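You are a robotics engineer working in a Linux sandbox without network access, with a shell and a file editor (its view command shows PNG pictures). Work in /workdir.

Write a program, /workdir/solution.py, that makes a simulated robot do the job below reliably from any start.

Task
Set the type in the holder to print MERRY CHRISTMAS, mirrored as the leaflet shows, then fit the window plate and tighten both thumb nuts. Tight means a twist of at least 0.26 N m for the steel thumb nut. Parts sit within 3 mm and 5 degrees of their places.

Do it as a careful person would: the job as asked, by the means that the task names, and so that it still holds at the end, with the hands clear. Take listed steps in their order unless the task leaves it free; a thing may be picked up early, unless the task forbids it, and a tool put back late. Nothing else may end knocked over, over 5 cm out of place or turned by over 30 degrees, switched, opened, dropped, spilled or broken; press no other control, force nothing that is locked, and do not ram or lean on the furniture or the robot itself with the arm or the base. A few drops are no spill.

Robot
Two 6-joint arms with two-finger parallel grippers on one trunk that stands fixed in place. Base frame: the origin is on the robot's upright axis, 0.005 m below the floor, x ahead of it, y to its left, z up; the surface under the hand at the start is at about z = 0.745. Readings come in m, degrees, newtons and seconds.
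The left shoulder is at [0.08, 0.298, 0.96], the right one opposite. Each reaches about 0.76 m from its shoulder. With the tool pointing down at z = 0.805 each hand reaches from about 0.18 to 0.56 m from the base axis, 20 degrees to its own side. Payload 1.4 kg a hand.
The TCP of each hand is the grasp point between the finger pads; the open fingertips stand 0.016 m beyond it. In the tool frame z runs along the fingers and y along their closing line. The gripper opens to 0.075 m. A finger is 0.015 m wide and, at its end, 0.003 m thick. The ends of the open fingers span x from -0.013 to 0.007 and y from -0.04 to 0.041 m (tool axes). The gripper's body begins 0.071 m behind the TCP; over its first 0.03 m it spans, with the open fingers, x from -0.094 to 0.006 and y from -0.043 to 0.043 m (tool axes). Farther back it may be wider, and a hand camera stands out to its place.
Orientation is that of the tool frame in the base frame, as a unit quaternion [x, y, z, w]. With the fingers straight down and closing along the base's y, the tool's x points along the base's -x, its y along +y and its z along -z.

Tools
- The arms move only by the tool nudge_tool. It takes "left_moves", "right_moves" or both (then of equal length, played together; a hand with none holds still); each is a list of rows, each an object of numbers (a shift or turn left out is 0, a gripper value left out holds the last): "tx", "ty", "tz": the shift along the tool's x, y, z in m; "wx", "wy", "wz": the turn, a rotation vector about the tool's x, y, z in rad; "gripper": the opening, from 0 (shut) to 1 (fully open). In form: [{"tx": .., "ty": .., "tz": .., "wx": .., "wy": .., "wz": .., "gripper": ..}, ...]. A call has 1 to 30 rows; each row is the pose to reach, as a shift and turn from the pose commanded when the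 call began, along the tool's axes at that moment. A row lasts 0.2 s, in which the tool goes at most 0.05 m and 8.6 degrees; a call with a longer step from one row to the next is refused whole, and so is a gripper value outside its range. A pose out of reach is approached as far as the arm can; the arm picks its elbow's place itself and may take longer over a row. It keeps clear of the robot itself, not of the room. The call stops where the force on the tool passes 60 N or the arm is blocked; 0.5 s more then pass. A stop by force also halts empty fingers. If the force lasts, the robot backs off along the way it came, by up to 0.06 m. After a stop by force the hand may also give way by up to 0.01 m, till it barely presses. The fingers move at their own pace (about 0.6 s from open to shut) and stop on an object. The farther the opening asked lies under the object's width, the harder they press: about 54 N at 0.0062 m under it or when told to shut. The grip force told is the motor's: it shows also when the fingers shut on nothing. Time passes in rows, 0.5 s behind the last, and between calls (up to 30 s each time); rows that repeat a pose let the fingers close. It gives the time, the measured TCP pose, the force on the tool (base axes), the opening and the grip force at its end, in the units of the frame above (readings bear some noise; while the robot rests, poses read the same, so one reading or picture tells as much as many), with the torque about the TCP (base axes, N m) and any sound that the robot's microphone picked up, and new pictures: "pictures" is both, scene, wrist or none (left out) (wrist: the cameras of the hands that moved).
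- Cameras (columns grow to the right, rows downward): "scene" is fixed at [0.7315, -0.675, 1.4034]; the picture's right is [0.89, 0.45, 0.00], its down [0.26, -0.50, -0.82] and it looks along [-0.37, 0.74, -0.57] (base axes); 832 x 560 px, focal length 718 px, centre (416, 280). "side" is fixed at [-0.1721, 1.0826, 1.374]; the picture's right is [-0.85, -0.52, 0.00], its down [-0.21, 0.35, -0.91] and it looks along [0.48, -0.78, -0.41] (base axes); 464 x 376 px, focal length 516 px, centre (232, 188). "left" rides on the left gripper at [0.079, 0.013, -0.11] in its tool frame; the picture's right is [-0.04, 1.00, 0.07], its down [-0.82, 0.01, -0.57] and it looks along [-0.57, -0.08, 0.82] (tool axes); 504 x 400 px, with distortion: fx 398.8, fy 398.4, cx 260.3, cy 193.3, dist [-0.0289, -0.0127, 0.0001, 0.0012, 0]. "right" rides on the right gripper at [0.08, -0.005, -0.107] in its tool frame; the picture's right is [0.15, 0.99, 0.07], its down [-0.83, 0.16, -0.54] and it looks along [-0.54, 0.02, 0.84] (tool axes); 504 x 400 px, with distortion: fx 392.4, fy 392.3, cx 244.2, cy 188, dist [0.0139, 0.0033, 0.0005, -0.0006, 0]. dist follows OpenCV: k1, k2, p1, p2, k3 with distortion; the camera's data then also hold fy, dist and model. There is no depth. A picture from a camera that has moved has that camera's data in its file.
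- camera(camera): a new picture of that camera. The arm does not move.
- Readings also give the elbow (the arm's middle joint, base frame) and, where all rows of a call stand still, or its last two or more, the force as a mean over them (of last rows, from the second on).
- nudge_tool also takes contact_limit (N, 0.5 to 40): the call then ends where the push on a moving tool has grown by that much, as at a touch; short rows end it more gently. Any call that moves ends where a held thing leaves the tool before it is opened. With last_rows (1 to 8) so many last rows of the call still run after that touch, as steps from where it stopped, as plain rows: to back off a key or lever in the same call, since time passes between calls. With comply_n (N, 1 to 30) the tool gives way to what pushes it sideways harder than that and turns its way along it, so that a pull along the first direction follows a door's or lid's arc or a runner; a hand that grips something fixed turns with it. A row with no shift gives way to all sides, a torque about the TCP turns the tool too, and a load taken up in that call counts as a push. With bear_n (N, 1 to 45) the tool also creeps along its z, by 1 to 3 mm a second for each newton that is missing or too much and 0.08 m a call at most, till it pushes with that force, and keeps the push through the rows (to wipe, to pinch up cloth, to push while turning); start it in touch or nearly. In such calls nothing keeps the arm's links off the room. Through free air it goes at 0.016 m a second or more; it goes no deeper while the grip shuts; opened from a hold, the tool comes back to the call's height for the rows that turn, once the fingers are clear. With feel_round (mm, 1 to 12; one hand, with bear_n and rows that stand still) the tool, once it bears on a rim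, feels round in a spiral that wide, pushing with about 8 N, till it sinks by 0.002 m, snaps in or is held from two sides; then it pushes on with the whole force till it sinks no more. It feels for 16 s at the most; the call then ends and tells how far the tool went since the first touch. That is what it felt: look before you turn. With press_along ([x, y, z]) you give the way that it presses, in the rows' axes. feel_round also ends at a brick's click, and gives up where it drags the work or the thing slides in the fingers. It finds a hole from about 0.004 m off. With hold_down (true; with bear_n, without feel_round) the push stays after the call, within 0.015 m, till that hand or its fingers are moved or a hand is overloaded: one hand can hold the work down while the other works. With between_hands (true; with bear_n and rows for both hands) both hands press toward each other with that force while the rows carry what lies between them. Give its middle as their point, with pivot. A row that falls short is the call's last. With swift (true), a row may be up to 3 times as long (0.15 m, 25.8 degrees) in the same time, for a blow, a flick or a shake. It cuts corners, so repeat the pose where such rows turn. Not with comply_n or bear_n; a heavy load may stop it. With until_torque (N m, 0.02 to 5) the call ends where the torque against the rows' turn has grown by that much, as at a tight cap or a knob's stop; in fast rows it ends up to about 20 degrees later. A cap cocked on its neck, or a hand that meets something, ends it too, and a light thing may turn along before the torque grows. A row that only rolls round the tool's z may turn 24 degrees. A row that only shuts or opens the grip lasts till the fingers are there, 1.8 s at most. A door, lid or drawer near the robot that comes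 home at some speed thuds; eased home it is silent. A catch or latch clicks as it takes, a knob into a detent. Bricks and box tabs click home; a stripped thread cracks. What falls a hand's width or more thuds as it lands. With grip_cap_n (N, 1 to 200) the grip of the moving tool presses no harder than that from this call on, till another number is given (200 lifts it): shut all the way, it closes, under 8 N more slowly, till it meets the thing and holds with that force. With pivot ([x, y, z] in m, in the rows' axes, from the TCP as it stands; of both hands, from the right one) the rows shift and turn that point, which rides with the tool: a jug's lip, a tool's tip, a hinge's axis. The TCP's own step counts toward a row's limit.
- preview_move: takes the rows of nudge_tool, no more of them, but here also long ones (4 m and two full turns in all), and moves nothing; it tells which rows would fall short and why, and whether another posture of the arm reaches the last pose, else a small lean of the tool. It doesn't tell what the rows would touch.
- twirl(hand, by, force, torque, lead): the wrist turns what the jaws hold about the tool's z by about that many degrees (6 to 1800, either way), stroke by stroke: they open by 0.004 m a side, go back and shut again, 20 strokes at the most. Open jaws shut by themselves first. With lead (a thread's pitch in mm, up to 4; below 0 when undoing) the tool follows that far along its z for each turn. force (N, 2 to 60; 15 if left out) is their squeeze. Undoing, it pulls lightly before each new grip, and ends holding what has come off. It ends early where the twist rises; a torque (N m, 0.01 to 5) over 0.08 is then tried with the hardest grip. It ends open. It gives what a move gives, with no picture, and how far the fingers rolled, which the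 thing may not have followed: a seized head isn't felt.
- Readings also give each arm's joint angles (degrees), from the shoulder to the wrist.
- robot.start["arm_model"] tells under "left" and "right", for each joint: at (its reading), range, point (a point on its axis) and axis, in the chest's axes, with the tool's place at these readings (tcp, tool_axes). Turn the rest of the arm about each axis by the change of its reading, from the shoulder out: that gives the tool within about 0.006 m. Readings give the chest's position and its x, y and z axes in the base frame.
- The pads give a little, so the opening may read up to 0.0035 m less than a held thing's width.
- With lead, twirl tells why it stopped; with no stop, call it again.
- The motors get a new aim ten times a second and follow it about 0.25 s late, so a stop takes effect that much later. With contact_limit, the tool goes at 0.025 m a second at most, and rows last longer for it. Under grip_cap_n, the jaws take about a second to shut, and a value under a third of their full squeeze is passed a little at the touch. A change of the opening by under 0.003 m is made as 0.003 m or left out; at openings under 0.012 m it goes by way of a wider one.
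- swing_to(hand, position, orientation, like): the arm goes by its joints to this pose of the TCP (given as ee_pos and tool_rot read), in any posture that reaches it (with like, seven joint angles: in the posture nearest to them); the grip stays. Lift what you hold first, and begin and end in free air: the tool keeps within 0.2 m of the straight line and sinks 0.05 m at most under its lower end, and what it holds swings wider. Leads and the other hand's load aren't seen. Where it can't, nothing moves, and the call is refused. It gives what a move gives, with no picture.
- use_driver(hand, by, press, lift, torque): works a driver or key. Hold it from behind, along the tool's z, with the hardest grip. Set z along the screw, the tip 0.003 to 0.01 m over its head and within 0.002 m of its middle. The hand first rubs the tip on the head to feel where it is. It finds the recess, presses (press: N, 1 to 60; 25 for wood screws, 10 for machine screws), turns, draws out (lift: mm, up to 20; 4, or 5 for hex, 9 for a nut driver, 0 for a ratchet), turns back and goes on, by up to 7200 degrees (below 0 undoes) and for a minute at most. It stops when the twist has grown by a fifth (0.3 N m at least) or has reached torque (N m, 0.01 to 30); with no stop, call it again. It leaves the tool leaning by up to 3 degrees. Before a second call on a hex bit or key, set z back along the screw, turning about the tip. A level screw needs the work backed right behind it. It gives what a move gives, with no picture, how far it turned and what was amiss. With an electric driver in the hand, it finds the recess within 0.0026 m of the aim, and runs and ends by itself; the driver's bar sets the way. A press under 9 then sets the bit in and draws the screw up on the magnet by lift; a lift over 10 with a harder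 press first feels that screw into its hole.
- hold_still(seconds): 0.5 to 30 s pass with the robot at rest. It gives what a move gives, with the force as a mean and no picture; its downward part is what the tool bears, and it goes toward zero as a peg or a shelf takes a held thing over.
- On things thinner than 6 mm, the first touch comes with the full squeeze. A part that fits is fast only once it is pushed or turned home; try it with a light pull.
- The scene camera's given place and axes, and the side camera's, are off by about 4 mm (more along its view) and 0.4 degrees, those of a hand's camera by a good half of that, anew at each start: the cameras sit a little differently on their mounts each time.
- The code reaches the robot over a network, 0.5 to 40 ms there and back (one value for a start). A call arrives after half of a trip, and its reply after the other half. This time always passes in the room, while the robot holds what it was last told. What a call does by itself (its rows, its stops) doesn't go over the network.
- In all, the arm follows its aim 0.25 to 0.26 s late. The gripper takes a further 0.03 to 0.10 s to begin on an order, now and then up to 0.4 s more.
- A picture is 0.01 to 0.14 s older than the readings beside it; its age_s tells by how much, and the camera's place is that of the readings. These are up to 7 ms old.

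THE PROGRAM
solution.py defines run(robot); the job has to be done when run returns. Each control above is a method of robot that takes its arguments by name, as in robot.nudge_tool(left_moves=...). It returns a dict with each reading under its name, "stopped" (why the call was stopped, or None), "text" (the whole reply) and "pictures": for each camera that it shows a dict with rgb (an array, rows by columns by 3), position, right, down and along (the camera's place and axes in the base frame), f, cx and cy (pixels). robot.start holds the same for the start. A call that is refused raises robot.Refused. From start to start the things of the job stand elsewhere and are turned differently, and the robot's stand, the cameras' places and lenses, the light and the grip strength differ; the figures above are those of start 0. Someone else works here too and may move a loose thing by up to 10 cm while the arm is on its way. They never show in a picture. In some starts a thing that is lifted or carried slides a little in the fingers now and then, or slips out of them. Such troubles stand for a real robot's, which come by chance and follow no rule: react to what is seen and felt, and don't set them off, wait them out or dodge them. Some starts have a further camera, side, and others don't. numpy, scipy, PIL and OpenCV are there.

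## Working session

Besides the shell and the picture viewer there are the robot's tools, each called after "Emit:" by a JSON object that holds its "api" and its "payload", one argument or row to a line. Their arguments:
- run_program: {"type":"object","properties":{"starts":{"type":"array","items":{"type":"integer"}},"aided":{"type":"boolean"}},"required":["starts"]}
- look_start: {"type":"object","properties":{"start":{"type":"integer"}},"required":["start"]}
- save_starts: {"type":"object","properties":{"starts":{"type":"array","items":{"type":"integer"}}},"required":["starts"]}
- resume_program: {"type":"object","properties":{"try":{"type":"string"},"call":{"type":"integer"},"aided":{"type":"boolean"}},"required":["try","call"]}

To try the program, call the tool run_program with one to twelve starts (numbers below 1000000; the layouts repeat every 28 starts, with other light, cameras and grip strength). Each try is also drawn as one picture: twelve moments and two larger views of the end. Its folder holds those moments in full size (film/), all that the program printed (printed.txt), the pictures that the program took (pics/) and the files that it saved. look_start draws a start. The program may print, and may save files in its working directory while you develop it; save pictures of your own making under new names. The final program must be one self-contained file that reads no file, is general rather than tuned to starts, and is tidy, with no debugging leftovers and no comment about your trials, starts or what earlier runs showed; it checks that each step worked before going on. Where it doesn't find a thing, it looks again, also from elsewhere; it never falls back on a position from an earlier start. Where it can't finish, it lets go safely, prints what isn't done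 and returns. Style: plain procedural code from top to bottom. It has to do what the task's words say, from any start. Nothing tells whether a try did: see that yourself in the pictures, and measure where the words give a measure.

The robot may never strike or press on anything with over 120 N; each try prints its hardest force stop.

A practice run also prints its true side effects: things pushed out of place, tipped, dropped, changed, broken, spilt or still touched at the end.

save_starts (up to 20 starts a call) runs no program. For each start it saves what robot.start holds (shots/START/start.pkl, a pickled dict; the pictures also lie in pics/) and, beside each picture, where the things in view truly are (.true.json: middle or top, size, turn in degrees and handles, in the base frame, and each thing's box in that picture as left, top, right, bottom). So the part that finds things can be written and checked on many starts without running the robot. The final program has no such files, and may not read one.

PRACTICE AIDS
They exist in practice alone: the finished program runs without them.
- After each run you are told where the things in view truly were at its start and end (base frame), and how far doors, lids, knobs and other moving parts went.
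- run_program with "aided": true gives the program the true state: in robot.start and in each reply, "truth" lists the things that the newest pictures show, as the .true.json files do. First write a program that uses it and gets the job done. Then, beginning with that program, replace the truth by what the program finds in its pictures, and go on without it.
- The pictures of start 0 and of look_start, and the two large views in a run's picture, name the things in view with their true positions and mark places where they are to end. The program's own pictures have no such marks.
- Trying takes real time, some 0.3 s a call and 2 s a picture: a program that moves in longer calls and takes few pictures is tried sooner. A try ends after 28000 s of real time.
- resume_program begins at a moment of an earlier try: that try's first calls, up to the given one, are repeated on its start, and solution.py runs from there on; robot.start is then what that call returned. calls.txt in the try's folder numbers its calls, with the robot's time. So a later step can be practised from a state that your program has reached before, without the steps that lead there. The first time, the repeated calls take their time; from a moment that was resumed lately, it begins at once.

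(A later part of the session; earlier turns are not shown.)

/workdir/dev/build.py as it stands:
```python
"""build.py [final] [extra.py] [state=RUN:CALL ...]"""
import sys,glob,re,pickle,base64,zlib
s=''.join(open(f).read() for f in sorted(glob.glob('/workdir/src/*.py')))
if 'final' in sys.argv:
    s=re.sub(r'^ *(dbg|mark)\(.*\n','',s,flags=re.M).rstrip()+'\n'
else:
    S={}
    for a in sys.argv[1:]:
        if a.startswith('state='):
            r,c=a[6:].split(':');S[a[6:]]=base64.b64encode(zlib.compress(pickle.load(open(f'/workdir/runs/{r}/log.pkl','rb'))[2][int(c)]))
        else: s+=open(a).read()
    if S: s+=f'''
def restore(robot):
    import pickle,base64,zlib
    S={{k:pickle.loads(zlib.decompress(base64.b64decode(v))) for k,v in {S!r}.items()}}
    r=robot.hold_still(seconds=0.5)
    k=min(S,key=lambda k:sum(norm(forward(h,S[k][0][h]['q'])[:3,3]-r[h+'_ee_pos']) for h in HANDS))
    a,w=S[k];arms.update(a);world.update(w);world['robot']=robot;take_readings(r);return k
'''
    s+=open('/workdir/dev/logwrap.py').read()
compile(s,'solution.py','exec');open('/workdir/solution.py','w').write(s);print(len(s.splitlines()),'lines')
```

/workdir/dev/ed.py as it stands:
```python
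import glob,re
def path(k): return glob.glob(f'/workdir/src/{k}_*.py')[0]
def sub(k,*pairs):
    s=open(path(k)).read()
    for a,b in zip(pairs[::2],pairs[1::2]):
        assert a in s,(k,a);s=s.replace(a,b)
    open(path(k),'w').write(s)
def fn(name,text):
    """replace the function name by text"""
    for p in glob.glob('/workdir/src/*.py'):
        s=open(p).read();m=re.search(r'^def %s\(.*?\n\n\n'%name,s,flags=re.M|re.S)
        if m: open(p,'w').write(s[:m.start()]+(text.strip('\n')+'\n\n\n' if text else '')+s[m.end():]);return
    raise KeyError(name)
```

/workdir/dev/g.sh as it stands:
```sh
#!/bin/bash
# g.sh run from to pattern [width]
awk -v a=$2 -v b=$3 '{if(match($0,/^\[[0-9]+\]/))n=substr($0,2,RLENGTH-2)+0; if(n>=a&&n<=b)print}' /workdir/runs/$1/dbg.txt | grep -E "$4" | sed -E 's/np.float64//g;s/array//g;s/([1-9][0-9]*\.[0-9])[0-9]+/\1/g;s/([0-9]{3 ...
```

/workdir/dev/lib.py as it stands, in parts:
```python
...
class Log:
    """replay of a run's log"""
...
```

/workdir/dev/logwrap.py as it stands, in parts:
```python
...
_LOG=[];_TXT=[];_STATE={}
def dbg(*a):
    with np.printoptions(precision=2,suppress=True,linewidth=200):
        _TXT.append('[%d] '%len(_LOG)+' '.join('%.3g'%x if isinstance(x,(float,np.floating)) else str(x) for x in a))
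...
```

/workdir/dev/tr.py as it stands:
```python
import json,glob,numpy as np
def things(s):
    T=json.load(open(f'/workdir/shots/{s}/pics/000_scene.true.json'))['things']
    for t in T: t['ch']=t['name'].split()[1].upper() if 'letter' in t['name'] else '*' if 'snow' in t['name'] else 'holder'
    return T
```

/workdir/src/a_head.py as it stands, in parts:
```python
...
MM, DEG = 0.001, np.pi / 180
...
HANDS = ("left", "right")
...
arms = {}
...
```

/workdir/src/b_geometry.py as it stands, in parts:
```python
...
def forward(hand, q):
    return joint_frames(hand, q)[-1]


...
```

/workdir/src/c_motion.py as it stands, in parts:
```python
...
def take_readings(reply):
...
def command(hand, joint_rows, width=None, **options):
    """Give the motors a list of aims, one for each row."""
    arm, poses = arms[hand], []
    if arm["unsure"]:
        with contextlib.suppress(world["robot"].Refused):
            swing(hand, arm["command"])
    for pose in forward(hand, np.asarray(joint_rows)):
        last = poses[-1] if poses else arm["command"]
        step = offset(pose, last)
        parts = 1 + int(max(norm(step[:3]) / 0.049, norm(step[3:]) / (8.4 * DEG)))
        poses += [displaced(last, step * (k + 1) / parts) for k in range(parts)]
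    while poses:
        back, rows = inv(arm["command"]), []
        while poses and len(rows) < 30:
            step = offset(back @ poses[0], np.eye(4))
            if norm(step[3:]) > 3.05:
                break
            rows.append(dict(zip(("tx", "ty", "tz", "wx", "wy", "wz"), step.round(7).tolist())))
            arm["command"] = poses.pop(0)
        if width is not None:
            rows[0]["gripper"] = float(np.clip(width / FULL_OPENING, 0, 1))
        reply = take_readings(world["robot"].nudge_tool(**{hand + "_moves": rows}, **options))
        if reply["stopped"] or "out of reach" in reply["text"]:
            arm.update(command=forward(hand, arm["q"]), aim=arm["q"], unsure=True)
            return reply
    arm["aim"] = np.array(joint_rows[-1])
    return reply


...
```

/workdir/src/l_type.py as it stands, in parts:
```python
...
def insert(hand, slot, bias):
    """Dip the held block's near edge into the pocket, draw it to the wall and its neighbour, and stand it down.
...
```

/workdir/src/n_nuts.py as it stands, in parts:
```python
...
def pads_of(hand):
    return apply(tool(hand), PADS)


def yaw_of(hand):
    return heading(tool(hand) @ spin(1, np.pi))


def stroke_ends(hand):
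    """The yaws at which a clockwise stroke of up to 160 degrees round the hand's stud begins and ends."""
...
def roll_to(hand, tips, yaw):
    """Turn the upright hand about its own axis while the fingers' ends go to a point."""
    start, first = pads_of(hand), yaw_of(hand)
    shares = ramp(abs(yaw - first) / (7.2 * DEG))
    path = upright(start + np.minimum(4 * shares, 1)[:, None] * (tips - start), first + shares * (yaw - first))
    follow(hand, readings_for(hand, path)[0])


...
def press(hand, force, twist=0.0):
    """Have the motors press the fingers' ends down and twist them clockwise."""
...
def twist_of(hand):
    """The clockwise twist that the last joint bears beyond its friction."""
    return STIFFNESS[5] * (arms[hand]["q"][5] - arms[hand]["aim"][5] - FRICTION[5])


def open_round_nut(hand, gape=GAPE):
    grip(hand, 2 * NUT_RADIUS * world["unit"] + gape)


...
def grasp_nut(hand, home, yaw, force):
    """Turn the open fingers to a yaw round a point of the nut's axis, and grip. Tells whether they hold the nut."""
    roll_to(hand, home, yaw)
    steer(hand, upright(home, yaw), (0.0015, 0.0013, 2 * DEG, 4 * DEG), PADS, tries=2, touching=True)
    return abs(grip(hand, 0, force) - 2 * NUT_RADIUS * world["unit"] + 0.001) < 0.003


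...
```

```bash
cd /workdir && dev/g.sh 024_start1 0 9999 "stroke|twist|standing|STOPPED|NUT|MARK" 150 | head -110
```

```text
[14] MARK shunted
[41] MARK plate
[43] MARK plate on
[57] MARK shunted
[79] MARK nut
[93] MARK shunted
[123] MARK nut
[130] standing right [-0.59 -0.7 -3.7]
[136] standing left [0.35 -0.25 -0.47]
[140] stroke -0.19 25 [1.0 -2.0 -1.] [0.8 -3.1 -1.6] [369 -113 760]
[144] stroke -0.17 24.7 [-0.25 -0.04 -0.09] [-0.51 -1.5 -0.6] [369 -113 760]
[148] stroke -0.18 25 [-0.01 0.07 0.44] [0.82 0.48 -0.06] [369 -113 760]
[152] stroke -0.18 24.7 [-0.25 0.13 -0.04] [0.1 0.18 -0.64] [369 -113 760]
[157] stroke -0.18 25 [0.05 0.55 -0.98] [-0.06 -0.75 -1.7] [369 -113 760]
[161] stroke -0.19 24.7 [-0.26 -0.32 0.22] [0.17 -0.01 -0.4] [369 -113 760]
[166] stroke -0.18 25 [0.65 0.48 -0.47] [0.02 -0.32 -1.2] [369 -113 760]
[170] stroke -0.16 24.7 [-0.62 -0.46 0.68] [0.08 0.03 -0.06] [369 -113 760]
[174] stroke -0.17 25 [-0.61 -0.24 0.86] [0.39 0.55 0.13] [369 -113 760]
[176] MARK down
[179] twist 0.04 -26.3 24.5 [322 105 768] [369 -113 760]
[180] twist 0.02 -32.5 24.5 [322 105 768] [369 -113 760]
[185] stroke -0.17 25 [-0.33 -0.34 -0.96] [-0.2 -0.26 -1.3] [369 -113 760]
[190] stroke -0.18 25 [-0.15 0.06 0.11] [0.52 0.16 -0.81] [369 -113 760]
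[194] stroke -0.16 25.2 [-0.79 -0.51 -0.36] [0.32 0.42 -1.0] [369 -113 760]
[196] MARK down
[199] twist 0.01 -26.5 24.7 [322 105 768] [369 -113 760]
[200] twist 0.03 -32.5 24.7 [322 106 768] [369 -113 760]
[205] stroke -0.19 24.7 [0.19 -0.26 -0.32] [-0.04 -0.55 -0.65] [369 -113 760]
[209] stroke -0.10 25 [-0.75 0.1 -0.28] [0.1 -0.29 -0.8] [369 -113 760]
[214] STOPPED stopped in row 18 (left hand): the held thing left the tool; the commanded pose is now the measured one
[214] stroke -0.07 0 [0.54 0.35 -0.19] [10.5 -18.0 0.47] [370 -112 764]
[216] MARK down
[219] twist 0.18 -24.5 24.7 [322 103 768] [369 -112 765]
[220] twist 0.19 -28.6 24.7 [322 103 768] [369 -112 765]
[221] twist 0.19 -32.5 24.7 [321 103 768] [369 -112 765]
[222] twist 0.21 -36.3 24.7 [321 102 767] [369 -112 765]
[223] twist 0.22 -39.9 24.7 [321 102 767] [369 -112 765]
[224] twist 0.23 -43.4 24.7 [321 102 767] [369 -112 765]
[225] twist 0.26 -46.6 24.7 [321 101 767] [369 -112 765]
[226] twist 0.26 -49.7 24.7 [321 101 767] [369 -112 765]
[227] twist 0.28 -52.7 24.7 [321 101 767] [369 -112 765]
[228] twist 0.30 -55.4 24.7 [321 101 767] [369 -112 765]
[229] twist 0.31 -57.8 24.7 [320 101 767] [369 -112 765]
[230] twist 0.30 -60.5 24.7 [320 100 767] [369 -112 765]
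[231] twist 0.32 -62.9 24.7 [320 100 767] [369 -112 765]
[232] twist 0.33 -65.1 24.7 [320 100 767] [369 -112 765]
[237] stroke -0.13 19.2 [-1.8 0.49 0.47] [-4.5 -11.1 0.44] [369 -111 765]
[242] STOPPED stopped in row 16 (left hand): the held thing left the tool; the commanded pose is now the measured one
[242] stroke -0.07 5 [-0.51 1.5 0.54] [-10.1 22.5 3.5] [368 -112 765]
[244] MARK down
[248] twist 0.17 -25.1 24.5 [319 103 767] [368 -113 765]
[249] twist 0.16 -29.4 24.5 [319 104 767] [368 -113 765]
[250] twist 0.16 -33.8 24.5 [319 104 767] [368 -113 765]
[251] twist 0.18 -37.8 24.5 [319 104 767] [368 -113 765]
[252] twist 0.18 -41.9 24.5 [319 103 767] [368 -113 765]
[253] twist 0.20 -45.7 24.5 [319 103 767] [368 -113 765]
[254] twist 0.21 -49.4 24.5 [319 103 767] [368 -113 765]
[255] twist 0.23 -52.9 24.5 [319 103 767] [368 -113 765]
[256] twist 0.21 -56.5 24.5 [319 103 767] [368 -113 765]
[257] twist 0.24 -59.9 24.5 [319 103 767] [368 -113 765]
[258] twist 0.22 -63.5 24.5 [319 103 767] [368 -113 765]
[259] twist 0.25 -66.7 24.5 [319 103 767] [368 -113 765]
[260] twist 0.25 -69.9 24.5 [319 103 767] [368 -113 765]
[261] twist 0.24 -73.3 24.5 [319 103 767] [368 -113 765]
[266] stroke -0.07 24.7 [-1.4 -0.11 -0.14] [1.5 -0.2 -0.4] [368 -113 765]
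[270] STOPPED stopped in row 21 (left hand): the held thing left the tool; the commanded pose is now the measured one
[270] stroke -0.07 0 [-1.1 -0.15 0.36] [-2.3 22.3 3.7] [366 -116 766]
[272] MARK down
[276] twist 0.29 -23.8 24.5 [319 99.4 767] [366 -116 766]
[277] twist 0.26 -27 24.5 [318 99.3 767] [366 -116 766]
[278] twist 0.25 -30.3 24.5 [318 99.1 767] [366 -116 766]
[279] twist 0.26 -33.4 24.5 [318 98.9 767] [366 -116 766]
[280] twist 0.28 -36.4 24.5 [318 98.7 767] [366 -116 766]
[281] twist 0.25 -39.6 24.5 [318 98.4 767] [366 -116 766]
[282] twist 0.27 -42.7 24.5 [318 98.2 766] [366 -116 766]
[283] twist 0.26 -45.8 24.2 [318 98.0 766] [366 -116 766]
[284] twist 0.26 -49 24.2 [318 97.7 766] [366 -116 766]
[285] twist 0.27 -52 24.2 [318 97.5 766] [366 -116 766]
[286] twist 0.26 -55.1 24.2 [318 97.3 766] [366 -116 766]
[287] twist 0.28 -58.1 24.5 [318 97.1 767] [366 -116 766]
[288] twist 0.29 -60.9 24.5 [318 97.0 767] [366 -116 766]
[289] twist 0.27 -63.9 24.5 [318 97.0 766] [366 -116 766]
[294] STOPPED stopped in row 25 (left hand): the held thing left the tool; the commanded pose is now the measured one
[294] stroke -0.07 0 [-1. 0.61 0.69] [1.8 -13.9 0.94] [366 -115 766]
[296] MARK down
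[300] twist 0.15 -25.6 24.7 [321 101 767] [366 -114 766]
[301] twist 0.16 -29.9 24.7 [322 101 765] [366 -115 766]
[302] twist 0.27 -32.8 24.5 [321 101 765] [366 -115 766]
[303] twist 0.30 -35.3 24.5 [321 101 765] [366 -115 766]
[304] twist 0.26 -38.3 24.5 [321 101 765] [366 -115 766]
[305] twist 0.28 -41 24.5 [322 101 765] [366 -115 766]
[306] twist 0.30 -43.6 24.5 [322 100 765] [366 -115 766]
[307] twist 0.30 -46.2 24.5 [322 100 765] [366 -115 766]
[308] twist 0.32 -48.5 24.5 [322 100 765] [366 -115 766]
[309] twist 0.32 -50.8 24.5 [322 100 765] [366 -115 766]
[310] twist 0.31 -53.2 24.5 [322 100 765] [366 -115 766]
[311] twist 0.30 -55.7 24.5 [323 100 765] [366 -115 766]
[312] twist 0.3 -58.3 24.5 [323 100 765] [366 -115 766]
[313] twist 0.31 -60.8 24.5 [323 100 764] [366 -115 766]
[318] STOPPED stopped in row 22 (left hand): the held thing left the tool; the commanded pose is now the measured one
[318] stroke -0.07 0.5 [-0.35 -1.4 1.2] [5.3 -14.9 2.2] [366 -115 766]
[320] MARK down
[323] twist 0.14 -24.9 24.5 [323 101 766] [366 -115 766]
[324] twist 0.25 -28.1 24.5 [323 100 765] [366 -115 766]
[325] twist 0.26 -31.1 24.5 [323 100 765] [366 -115 766]
[326] twist 0.26 -34.1 24.5 [323 101 765] [366 -115 766]
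[327] twist 0.28 -36.8 24.5 [323 100 765] [366 -115 766]
[328] twist 0.28 -39.6 24.5 [322 100 764] [366 -115 766]
[329] twist 0.31 -42.1 24.5 [322 100 764] [366 -115 766]
[330] twist 0.30 -44.6 24.5 [323 100 764] [366 -115 766]
```

```bash
cd /workdir/dev && cat > t1.py <<'E'
from lib import *
L=Log('024_start1')
for i in list(range(197,236)):
    n,k,r=L.calls[i]
    print(i+1,n,len(k.get('left_moves',[])),k.get('grip_cap_n',''),'t%.1f'%r['clock'],'ff',r['left_finger_force'],'w',r['left_gripper_width'],'F',r['left_wrist_force'],'T',r['left_ft_torque'],'roll',r['left_joint angles'][-1])
E
python t1.py
```

```text
198 nudge_tool 3 200 t1972.8 ff 50.1 w 0.0247 F [0.9, 0.3, 0.6] T [0.08, 0.05, 0.06] roll 15.1
199 nudge_tool 4  t1974.1 ff 50.1 w 0.0247 F [3.2, -2.0, 15.2] T [0.13, 0.14, 0.15] roll 9.5
200 nudge_tool 4  t1975.4 ff 50.3 w 0.0247 F [0.5, -1.2, 15.3] T [0.14, 0.06, 0.09] roll 4.1
201 nudge_tool 4  t1976.7 ff 50.2 w 0.0247 F [1.2, -1.2, 1.9] T [0.05, -0.16, 0.0] roll 4.1
202 nudge_tool 3 200 t1978.1 ff 0.2 w 0.0396 F [1.4, -0.5, -0.1] T [-0.01, 0.05, -0.01] roll 4.1
203 nudge_tool 17  t1982.0 ff 0.2 w 0.0396 F [0.4, 0.5, -0.2] T [-0.03, 0.0, 0.09] roll 74.0
204 nudge_tool 3 10 t1984.1 ff 12.8 w 0.0247 F [1.7, -1.9, 0.5] T [0.12, 0.14, 0.01] roll 73.7
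205 nudge_tool 28  t1990.3 ff 12.7 w 0.0247 F [-1.1, 0.4, -0.1] T [0.1, 0.3, -0.08] roll -74.2
206 nudge_tool 3 200 t1991.6 ff 0.2 w 0.0396 F [-0.5, 0.0, 0.2] T [-0.02, 0.06, -0.09] roll -73.8
207 nudge_tool 29  t1997.9 ff 0.0 w 0.0396 F [-0.8, 0.4, -0.9] T [-0.02, 0.0, 0.08] roll 74.2
208 nudge_tool 3 10 t2000.3 ff 12.7 w 0.025 F [-3.6, 1.8, -0.9] T [0.11, 0.07, -0.01] roll 73.6
209 nudge_tool 28  t2006.4 ff 7.8 w 0.025 F [-0.1, 0.9, -0.3] T [0.05, 0.11, -0.03] roll -73.2
210 nudge_tool 3 200 t2007.7 ff 0.0 w 0.0398 F [0.5, 1.6, -0.1] T [-0.07, 0.07, -0.03] roll -73.2
211 nudge_tool 28  t2013.9 ff 0.0 w 0.0398 F [-0.2, -0.7, -1.2] T [0.02, 0.02, 0.06] roll 74.1
212 nudge_tool 3  t2015.0 ff 0.2 w 0.0398 F [-1.2, 1.5, -0.5] T [-0.01, -0.03, -0.02] roll 73.2
213 nudge_tool 3 10 t2017.1 ff 12.9 w 0.025 F [1.1, -1.5, -0.3] T [0.12, 0.07, -0.06] roll 73.1
214 nudge_tool 28  t2021.5 ff 38.7 w 0.0 F [-0.4, -0.1, 0.0] T [-0.03, -0.02, -0.02] roll -24.7
215 swing_to 0  t2022.2 ff 38.4 w 0.0 F [0.5, -0.6, -0.3] T [-0.03, 0.02, -0.02] roll -24.5
216 nudge_tool 3 200 t2023.6 ff 0.2 w 0.0401 F [-0.4, 1.0, 0.7] T [0.03, -0.08, -0.01] roll -24.6
217 nudge_tool 13  t2026.7 ff 0.1 w 0.0401 F [-1.1, 1.1, -0.8] T [0.05, 0.0, 0.04] roll 15.3
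218 nudge_tool 3 200 t2028.0 ff 49.8 w 0.0247 F [-2.2, 1.5, -1.0] T [-0.1, 0.05, 0.1] roll 15.2
219 nudge_tool 4  t2029.3 ff 50.6 w 0.0247 F [-1.7, 1.7, 13.2] T [0.16, 0.17, 0.42] roll 11.5
220 nudge_tool 4  t2030.7 ff 49.6 w 0.0247 F [-2.5, 1.9, 14.2] T [0.12, 0.07, 0.44] roll 7.9
221 nudge_tool 4  t2032.0 ff 49.5 w 0.0247 F [-0.4, -0.8, 15.4] T [0.13, 0.05, 0.46] roll 4.4
222 nudge_tool 4  t2033.3 ff 49.7 w 0.0247 F [0.9, -0.3, 16.1] T [0.03, 0.07, 0.51] roll 1.1
223 nudge_tool 4  t2034.7 ff 49.9 w 0.0247 F [-0.1, 0.4, 14.5] T [-0.12, -0.1, 0.52] roll -2.1
224 nudge_tool 4  t2036.0 ff 50.2 w 0.0247 F [0.6, -0.9, 13.9] T [0.03, -0.23, 0.5] roll -5.2
225 nudge_tool 4  t2037.3 ff 50.2 w 0.0247 F [-0.8, 1.3, 13.2] T [-0.1, -0.11, 0.56] roll -8.0
226 nudge_tool 4  t2038.7 ff 49.8 w 0.0247 F [-1.7, 0.8, 13.9] T [0.0, -0.21, 0.55] roll -10.8
227 nudge_tool 4  t2040.0 ff 50.0 w 0.0247 F [-1.2, -0.1, 13.5] T [-0.06, -0.26, 0.57] roll -13.4
228 nudge_tool 4  t2041.3 ff 50.4 w 0.0247 F [-0.8, 0.1, 15.0] T [-0.13, -0.19, 0.58] roll -15.8
229 nudge_tool 4  t2042.7 ff 50.0 w 0.0247 F [-0.3, 1.3, 13.8] T [-0.12, -0.22, 0.68] roll -18.0
230 nudge_tool 4  t2044.0 ff 50.2 w 0.0247 F [-1.1, 0.8, 14.3] T [-0.04, -0.37, 0.66] roll -20.4
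231 nudge_tool 4  t2045.3 ff 50.1 w 0.0247 F [-1.1, 0.4, 13.0] T [0.04, -0.35, 0.65] roll -22.5
232 nudge_tool 4  t2046.7 ff 50.3 w 0.0247 F [-0.7, 0.1, 13.6] T [0.1, -0.27, 0.69] roll -24.5
233 nudge_tool 4  t2048.0 ff 50.0 w 0.0247 F [-0.5, -0.2, 2.8] T [0.06, -0.33, -0.05] roll -24.7
234 nudge_tool 3 200 t2049.3 ff 0.0 w 0.0396 F [-0.1, -0.1, -0.7] T [0.07, 0.0, -0.04] roll -24.6
235 nudge_tool 21  t2054.0 ff 0.0 w 0.0396 F [-0.4, -0.5, -1.0] T [0.0, 0.02, 0.04] roll 74.1
236 nudge_tool 3 10 t2056.2 ff 11.8 w 0.0247 F [-1.7, 0.7, 0.2] T [0.07, 0.08, 0.05] roll 73.7
```

```bash
cd /workdir && python - <<'E'
import sys;sys.path.insert(0,'dev')
from ed import *
sub('c','''            arm.update(command=forward(hand, arm["q"]), aim=arm["q"], unsure=True)
''','''            for one in HANDS if reply["stopped"] else [hand]:
                arms[one].update(command=forward(one, arms[one]["q"]), aim=arms[one]["q"], unsure=True)
''')
E
cat > dev/e7.py <<'E'
def rep(tag,r=None):
    r=r or _LOG[-1][2]
    dbg(tag,'yaw',yaw_of('left')/DEG,'T',r['left_ft_torque'][2],'tw',twist_of('left'),'ff',r['left_finger_force'],'w',arms['left']['width']/MM,'Fz',r['left_wrist_force'][2],(pads_of('left')-H0)/MM,(pads_of('right')-A0)/MM)
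    return r['left_ft_torque'][2]
def run(robot):
    global H0,A0
    restore(robot);hand='left'
    first,last=stroke_ends(hand);home=H0=pads_of(hand)+[0,0,0.001];A0=pads_of('right')
    hit=False
    for s in range(4):
        grasp_nut(hand,home,first,200);rep('grip');z=pads_of(hand)[2]
        for yaw in np.linspace(first,last,7)[1:]:
            roll_to(hand,np.r_[home[:2],z-0.001],yaw)
            if rep('seg')>0.15: hit=True;break
        if hit: break
        open_round_nut(hand)
    for k in range(3): press(hand,2,0.5);rep('cw')
    press(hand,0);open_round_nut(hand);grasp_nut(hand,home,0.4*first+0.6*last,200);rep('regrip')
    for k in range(14): press(hand,0,-0.5);rep('ccw')
    for k in range(30): press(hand,0,0.5);rep('cw')
    for k in range(3): take_readings(robot.hold_still(seconds=2));rep('hold')
    press(hand,0);open_round_nut(hand);grasp_nut(hand,home,0.6*first+0.4*last,200);rep('regrip')
    for k in range(8): press(hand,0,0.9);rep('cw hard')
    for k in range(3): take_readings(robot.hold_still(seconds=2));rep('hold')
    press(hand,0);open_round_nut(hand);grasp_nut(hand,home,0.2*first+0.8*last,200);rep('regrip')
    for k in range(24): press(hand,0,-0.5);rep('ccw')
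    press(hand,0);open_round_nut(hand);grasp_nut(hand,home,0.5*first+0.5*last,20);rep('regrip')
    for k in range(2):
        r=take_readings(robot.twirl(hand=hand,by=200,force=20,torque=0.4,lead=1));rep('twirl');dbg(r['text'][:400])
E
python dev/build.py dev/e7.py state=024_start1:196; sed -n '1078,1082p' runs/024_start1/calls.txt | cut -c1-150
```

```text
2457 lines
1078 1966.0 s nudge_tool
1079 1967.1 s nudge_tool
1080 1971.4 s nudge_tool
1081 1972.8 s nudge_tool
1082 1974.1 s nudge_tool
```

Emit:
{"api": "resume_program", "payload": {
  "try": "024_start1",
  "call": 1079,
  "aided": true
}}

```text
start 1: the program ran to its end; ended at 2254 s after 129 calls; force stops 0; side effects: ty plate is still touched; ty nut is still touched; picture: runs/025_start1/film.png
truly, at the start (base frame, m): wooden type holder middle [0.572, -0.097, 0.759], turned -89.0 degrees; snowflake type block middle [0.365, -0.153, 0.747], turned 149.0 degrees; letter m type block middle [0.601, -0.424, 0.754], turned 37.0 degrees; letter e type block middle [0.482, -0.077, 0.754], turned 5.0 degrees; letter r type block middle [0.483, -0.217, 0.754], turned 106.0 degrees; letter r type block middle [0.361, -0.217, 0.747], turned 9.0 degrees; letter y type block middle [0.497, -0.442, 0.747], turned 68.0 degrees; snowflake type block middle [0.274, -0.015, 0.747], turned 177.0 degrees; letter c type block middle [0.518, 0.079, 0.754], turned 166.0 degrees; letter h type block middle [0.471, -0.338, 0.741], turned -30.0 degrees; letter r type block middle [0.704, -0.371, 0.754], turned -136.0 degrees; letter i type block middle [0.59, -0.309, 0.754], turned 4.0 degrees; letter s type block middle [0.248, 0.052, 0.747], turned 78.0 degrees; letter t type block middle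 [0.408, -0.199, 0.747], turned -90.0 degrees; letter m type block middle [0.366, -0.103, 0.747], turned -117.0 degrees; letter a type block middle [0.452, 0.017, 0.754], turned 151.0 degrees
truly, at the end (base frame, m): wooden type holder middle [0.351, -0.005, 0.751], turned -80.0 degrees; snowflake type block middle [0.38, -0.053, 0.759], turned 100.0 degrees; letter m type block middle [0.325, 0.027, 0.759], turned -80.0 degrees; letter e type block middle [0.375, -0.02, 0.759], turned -80.0 degrees; letter r type block middle [0.369, 0.013, 0.759], turned -80.0 degrees; letter r type block middle [0.337, -0.044, 0.759], turned -80.0 degrees; letter y type block middle [0.367, 0.03, 0.759], turned -80.0 degrees; snowflake type block middle [0.364, 0.046, 0.759], turned 100.0 degrees; letter c type block middle [0.342, -0.077, 0.759], turned -80.0 degrees; letter h type block middle [0.34, -0.06, 0.759], turned -80.0 degrees; letter r type block middle [0.372, -0.004, 0.759], turned -80.0 degrees; letter i type block middle [0.334, -0.027, 0.759], turned 99.0 degrees; letter s type block middle [0.319, 0.06, 0.759], turned -80.0 degrees; letter t type block middle [0.327, 0.01, 0.759], turned -80.0 degrees; letter m type block middle [0.378, -0.037, 0.759], turned -80.0 degrees; letter a type block middle [0.322, 0.043, 0.759], turned -80.0 degrees
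real 746 cpu 1
```

```bash
cd /workdir && dev/g.sh 025_start1 0 9999 "." 420 | grep -v steer | sed -E 's/ ff [0-9.]+//; s/ tw [-0-9.]+//' | awk '{ $NF="";$(NF-1)="";$(NF-2)=""; print}' | cut -c1-300; grep -A3 twirl runs/025_start1/dbg.txt | cut -c1-400 | tail -12
```

```text
[3] grip yaw 43.5 T 0.03 w 24.5 Fz 0.2 [-0.51 -0.91 0.72]   
[4] seg yaw 15.6 T -0.07 w 24.5 Fz 0.2 [0.33 0.62 0.65]   
[5] seg yaw -11 T -0.09 w 24.5 Fz -2.4 [0.17 0.6 0.66]   
[6] seg yaw -37.8 T -0.03 w 24.5 Fz -0.6 [0.08 0.32 0.81]   
[7] seg yaw -64.4 T -0.08 w 24.5 Fz 1 [0.18 0.53 0.27]   
[8] seg yaw -91.3 T -0.08 w 24.5 Fz 0.5 [0.24 0.45 0.3]   
[9] seg yaw -118 T -0.07 w 24.5 Fz 0.1 [0.15 0.1 0.16]   
[13] grip yaw 42.9 T -0.04 w 24.5 Fz 0.4 [0.52 0.2 0.83]   
[14] seg yaw 15.5 T -0.09 w 24.5 Fz 0.5 [1.7 0.93 0.97]   
[15] seg yaw -11.2 T -0.07 w 24.5 Fz 0.3 [1.4 -0.32 0.9]   
[16] seg yaw -37.7 T -0.11 w 24.5 Fz 0.6 [1.4 -0.9 1.0]   
[17] seg yaw -64.5 T -0.08 w 24.5 Fz -0.4 [1.1 -0.36 0.65]   
[18] seg yaw -91 T -0.05 w 24.5 Fz 0.4 [0.49 -0.99 0.55]   
[19] seg yaw -117 T 0.06 w 24.5 Fz 0 [-0.01 -0.93 0.47]   
[22] grip yaw 43.4 T 0.01 w 24.7 Fz 0.2 [-0.3 0.02 -0.28]   
[23] seg yaw 18.2 T 0.18 w 24.5 Fz 0.5 [1.2 0.02 -0.18]   
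[24] cw yaw 16.1 T 0.59 w 24.7 Fz 7.6 [0.75 0.22 -0.44]   
[25] cw yaw 13.9 T 0.6 w 24.7 Fz 8 [0.64 0.44 -0.68]   
[26] cw yaw 11.7 T 0.6 w 24.7 Fz 8.8 [0.57 0.35 -0.75]   
[30] regrip yaw -53.3 T -0.01 w 24.5 Fz 0.1 [0.47 0.74 0.12]   
[31] ccw yaw -50.3 T -0.51 w 24.5 Fz 2 [-0.26 0.05 0.03]   
[32] ccw yaw -46.6 T -0.5 w 24.5 Fz 0.8 [-0.2 -0.11 -0.04]   
[33] ccw yaw -43 T -0.44 w 24.5 Fz 0.6 [-0.45 -0.22 0.07]   
[34] ccw yaw -39 T -0.39 w 24.5 Fz 1.3 [-0.47 -0.25 0.08]   
[35] ccw yaw -34.9 T -0.41 w 24.5 Fz 0.4 [-0.47 -0.39 0.09]   
[36] ccw yaw -30.4 T -0.35 w 24.5 Fz -0.7 [-0.33 -0.52 0.12]   
[37] ccw yaw -25.8 T -0.32 w 24.5 Fz -0.1 [-0.31 -0.48 0.03]   
[38] ccw yaw -21.2 T -0.3 w 24.5 Fz -0.1 [-0.38 -0.7 0.04]   
[39] ccw yaw -16.3 T -0.26 w 24.5 Fz -0.4 [-0.48 -0.76 0.05]   
[40] ccw yaw -11.3 T -0.22 w 24.5 Fz 0.3 [-0.23 -0.74 0.19]   
[41] ccw yaw -5.9 T -0.17 w 24.5 Fz -1 [-0.1 -0.67 0.14]   
[42] ccw yaw -0.73 T -0.15 w 24.5 Fz 0.1 [0.02 -0.71 0.3]   
[43] ccw yaw 4.7 T -0.16 w 24.7 Fz -0.3 [0.19 -0.66 0.18]   
[44] ccw yaw 9.8 T -0.13 w 24.7 Fz -0.9 [0.74 -0.78 0.28]   
[45] cw yaw 4.9 T 0.17 w 24.5 Fz 0.7 [-0.01 0.02 0.]   
[46] cw yaw -0.00 T 0.19 w 24.7 Fz 0 [-0.11 0.14 -0.04]   
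[47] cw yaw -4.9 T 0.24 w 24.7 Fz -0.4 [-0.29 0.06 0.01]   
[48] cw yaw -9.7 T 0.28 w 24.7 Fz 0.3 [-0.23 -0.04 -0.05]   
[49] cw yaw -14.4 T 0.24 w 24.7 Fz 1.4 [-0.19 0.11 -0.17]   
[50] cw yaw -19 T 0.35 w 24.7 Fz 0.6 [-0.19 -0.01 -0.18]   
[51] cw yaw -23.2 T 0.33 w 24.7 Fz 1 [-0.03 0.31 -0.24]   
[52] cw yaw -27.3 T 0.4 w 24.7 Fz 1.1 [-0.07 0.33 -0.33]   
[53] cw yaw -31.2 T 0.46 w 24.7 Fz 1.4 [0.18 0.23 -0.38]   
[54] cw yaw -34.9 T 0.48 w 24.7 Fz 1.7 [0.52 0.14 -0.27]   
[55] cw yaw -38.6 T 0.47 w 24.7 Fz 1.1 [0.52 0.06 -0.28]   
[56] cw yaw -42.2 T 0.53 w 24.7 Fz -0.1 [0.82 0.12 -0.24]   
[57] cw yaw -45.4 T 0.54 w 24.7 Fz -0.5 [0.92 0.23 -0.23]   
[58] cw yaw -48.4 T 0.55 w 24.7 Fz 0.5 [1.3 0.23 -0.25]   
[59] cw yaw -51.3 T 0.57 w 24.7 Fz -0.8 [1.8 0.34 -0.29]   
[60] cw yaw -53.9 T 0.6 w 24.5 Fz -0.1 [2.6 0.47 -0.17]   
[61] cw yaw -56.5 T 0.57 w 24.5 Fz 0.3 [3.2 0.42 -0.19]   
[62] cw yaw -59.2 T 0.68 w 24.5 Fz -0.1 [4.1 0.73 -0.09]   
[63] cw yaw -61.7 T 0.69 w 24.5 Fz 0.1 [4.9 0.98 -0.07]   
[64] cw yaw -64.1 T 0.67 w 24.5 Fz 0.2 [5.5 1.0 -0.02]   
[65] cw yaw -66.3 T 0.73 w 24.5 Fz 0.4 [6.5 1.1 -0.1]   
[66] cw yaw -68.5 T 0.73 w 24.5 Fz -0.1 [7.7 1.3 -0.06]   
[67] cw yaw -70.6 T 0.74 w 24.5 Fz 0.3 [8.7 1.4 -0.11]   
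[68] cw yaw -72.4 T 0.75 w 24.5 Fz -0.1 [9.7 1.6 -0.1]   
[69] cw yaw -74.2 T 0.76 w 24.5 Fz 0.9 [10.7 1.8 -0.1]   
[70] cw yaw -76 T 0.75 w 24.5 Fz 0.2 [11.9 1.9 -0.13]   
[71] cw yaw -77.5 T 0.77 w 24.5 Fz 1.5 [12.8 2.0 -0.13]   
[72] cw yaw -79.1 T 0.8 w 24.5 Fz 0.8 [13.8 2.2 -0.13]   
[73] cw yaw -80.6 T 0.75 w 24.5 Fz 0 [14.8 2.3 -0.14]   
[74] cw yaw -82.2 T 0.76 w 24.5 Fz 0 [15.9 2.4 -0.15]   
[75] hold yaw -83.7 T 0.51 w 24.5 Fz -0.3 [16.9 2.6 -0.11]   
[76] hold yaw -84.5 T 0.4 w 24.5 Fz -0.3 [17.3 2.8 -0.23]   
[77] hold yaw -85 T 0.34 w 24.5 Fz -0.2 [17.5 2.7 -0.27]   
[82] regrip yaw -21.2 T -0.07 w 23.8 Fz -0.2 [0.95 4.8 -0.66]   
[83] cw hard yaw -27.1 T 0.77 w 23.3 Fz 0.5 [1.7 8.4 -0.54]   
[84] cw hard yaw -32.8 T 0.84 w 23.3 Fz 0.1 [2.4 10.2 -0.72]   
[85] cw hard yaw -38.7 T 0.91 w 23.3 Fz -0.2 [3.7 11.6 -0.83]   
[86] cw hard yaw -44.2 T 0.96 w 23.3 Fz -0.2 [5.6 12.7 -0.91]   
[87] cw hard yaw -49.2 T 0.98 w 23.3 Fz -0.3 [7.5 13.9 -0.9]   
[88] cw hard yaw -54 T 1.0 w 23.3 Fz -0.3 [9.4 14.9 -0.87]   
[89] cw hard yaw -61.6 T 0.63 w 22.3 Fz -0.3 [11.5 16.7 -0.67]   
[90] cw hard yaw -70.4 T 0.42 w 20.6 Fz 0.3 [13.2 19.2 -0.43]   
[91] hold yaw -71 T 0.36 w 20.6 Fz 0.5 [13.4 19.3 -0.35]   
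[92] hold yaw -71.2 T 0.31 w 20.4 Fz 1 [13.3 19.4 -0.3]   
[93] hold yaw -71.3 T 0.28 w 20.4 Fz 0.3 [13.3 19.5 -0.25]   
[99] regrip yaw -84.7 T 0.02 w 24.5 Fz 0.1 [9.1 7.1 0.38]   
[100] ccw yaw -82.2 T -0.42 w 24.5 Fz 1 [9.3 8.1 0.43]   
[101] ccw yaw -78.8 T -0.36 w 24.5 Fz 0.7 [9.4 8.2 0.63]   
[102] ccw yaw -75.2 T -0.36 w 24.5 Fz 1.5 [8.8 8.1 0.35]   
[103] ccw yaw -71.5 T -0.39 w 24.5 Fz 0.8 [8.3 8.0 0.31]   
[104] ccw yaw -67.6 T -0.35 w 24.5 Fz 1.6 [7.8 8.0 0.34]   
[105] ccw yaw -63.8 T -0.35 w 24.5 Fz 1.4 [7.3 7.6 0.11]   
[106] ccw yaw -59.9 T -0.38 w 24.5 Fz 1.1 [6.4 7.2 0.11]   
[107] ccw yaw -55.9 T -0.35 w 24.5 Fz 1.6 [6.0 7.1 -0.01]   
[108] ccw yaw -51.7 T -0.34 w 24.5 Fz 0.5 [5.4 6.7 -0.04]   
[109] ccw yaw -47.5 T -0.32 w 24.5 Fz 1.7 [4.9 6.1 -0.05]   
[110] ccw yaw -43.4 T -0.34 w 24.5 Fz 1.8 [4.6 5.6 0.05]   
[111] ccw yaw -39 T -0.3 w 24.5 Fz 2.4 [4.1 5.1 -0.01]   
[112] ccw yaw -34.5 T -0.29 w 24.5 Fz 2.4 [3.8 4.6 -0.12]   
[113] ccw yaw -29.8 T -0.3 w 24.5 Fz 2.2 [3.5 3.9 -0.02]   
[114] ccw yaw -25 T -0.27 w 24.5 Fz 1.3 [3.3 3.1 -0.06]   
[115] ccw yaw -20.2 T -0.28 w 24.5 Fz 1 [2.9 2.9 -0.1]   
[116] ccw yaw -15.2 T -0.24 w 24.5 Fz 1.5 [2.6 2.2 -0.18]   
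[117] ccw yaw -9.8 T -0.21 w 24.5 Fz 1.6 [2.6 1.2 -0.14]   
[118] ccw yaw -4.8 T -0.22 w 24.5 Fz 2.2 [2.4 0.89 -0.18]   
[119] ccw yaw 0.30 T -0.15 w 24.5 Fz 1.7 [2.3 0.18 -0.07]   
[120] ccw yaw 5.7 T -0.19 w 24.5 Fz 1.6 [2.2 -0.67 -0.19]   
[121] ccw yaw 11.4 T -0.16 w 24.5 Fz 1.1 [2.5 -1.3 -0.1]   
[122] ccw yaw 16.6 T -0.22 w 24.7 Fz 0.1 [2.4 -2.2 -0.03]   
[123] ccw yaw 22 T -0.14 w 24.7 Fz 0.2 [3.3 -2.7 0.02]   
[127] regrip yaw -37.5 T -0.06 w 24.7 Fz -0.2 [3.0 3.0 0.21]   
[128] SAID twirl {'fingers rolled':   
[128] twirl yaw -152 T 0.06 w 74.9 Fz 2.5 [11.9 -5.7 -4.2]   
  
left_ee_pos:   
left_tool_rot: [0.96,   
left_wrist_force:   
left_mean force:   
left_ft_torque:   


left_joint angles: [42.5, 28.3, 0.0, 121,   
left_elbow:   
right_ee_pos:   
[128] SAID twirl {'fingers rolled': 32.0, 'strokes': 2}
[128] twirl yaw -152 T 0.06 tw -9.61 ff 0.1 w 74.9 Fz 2.5 [11.96 -5.73 -4.27] [0.58 0.22 4.49]
[128] clock: 2244.4
left_ee_pos: [0.3391, 0.1064, 0.7721]
left_tool_rot: [0.969, 0.245, 0.013, -0.005]
--
[129] SAID twirl {'fingers rolled': 0.0, 'strokes': 0}
[129] twirl yaw -153 T 0.08 tw -9.69 ff 17.4 w 34.1 Fz 4.1 [ 6.55  0.75 -4.82] [0.59 0.18 4.49]
[129] clock: 2253.7
left_ee_pos: [0.3345, 0.1145, 0.7713]
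left_tool_rot: [0.97, 0.244, 0.012, 0.001]awk: cmd. line:1: (FILENAME=- FNR=119) fatal: attempt to access field -2
```

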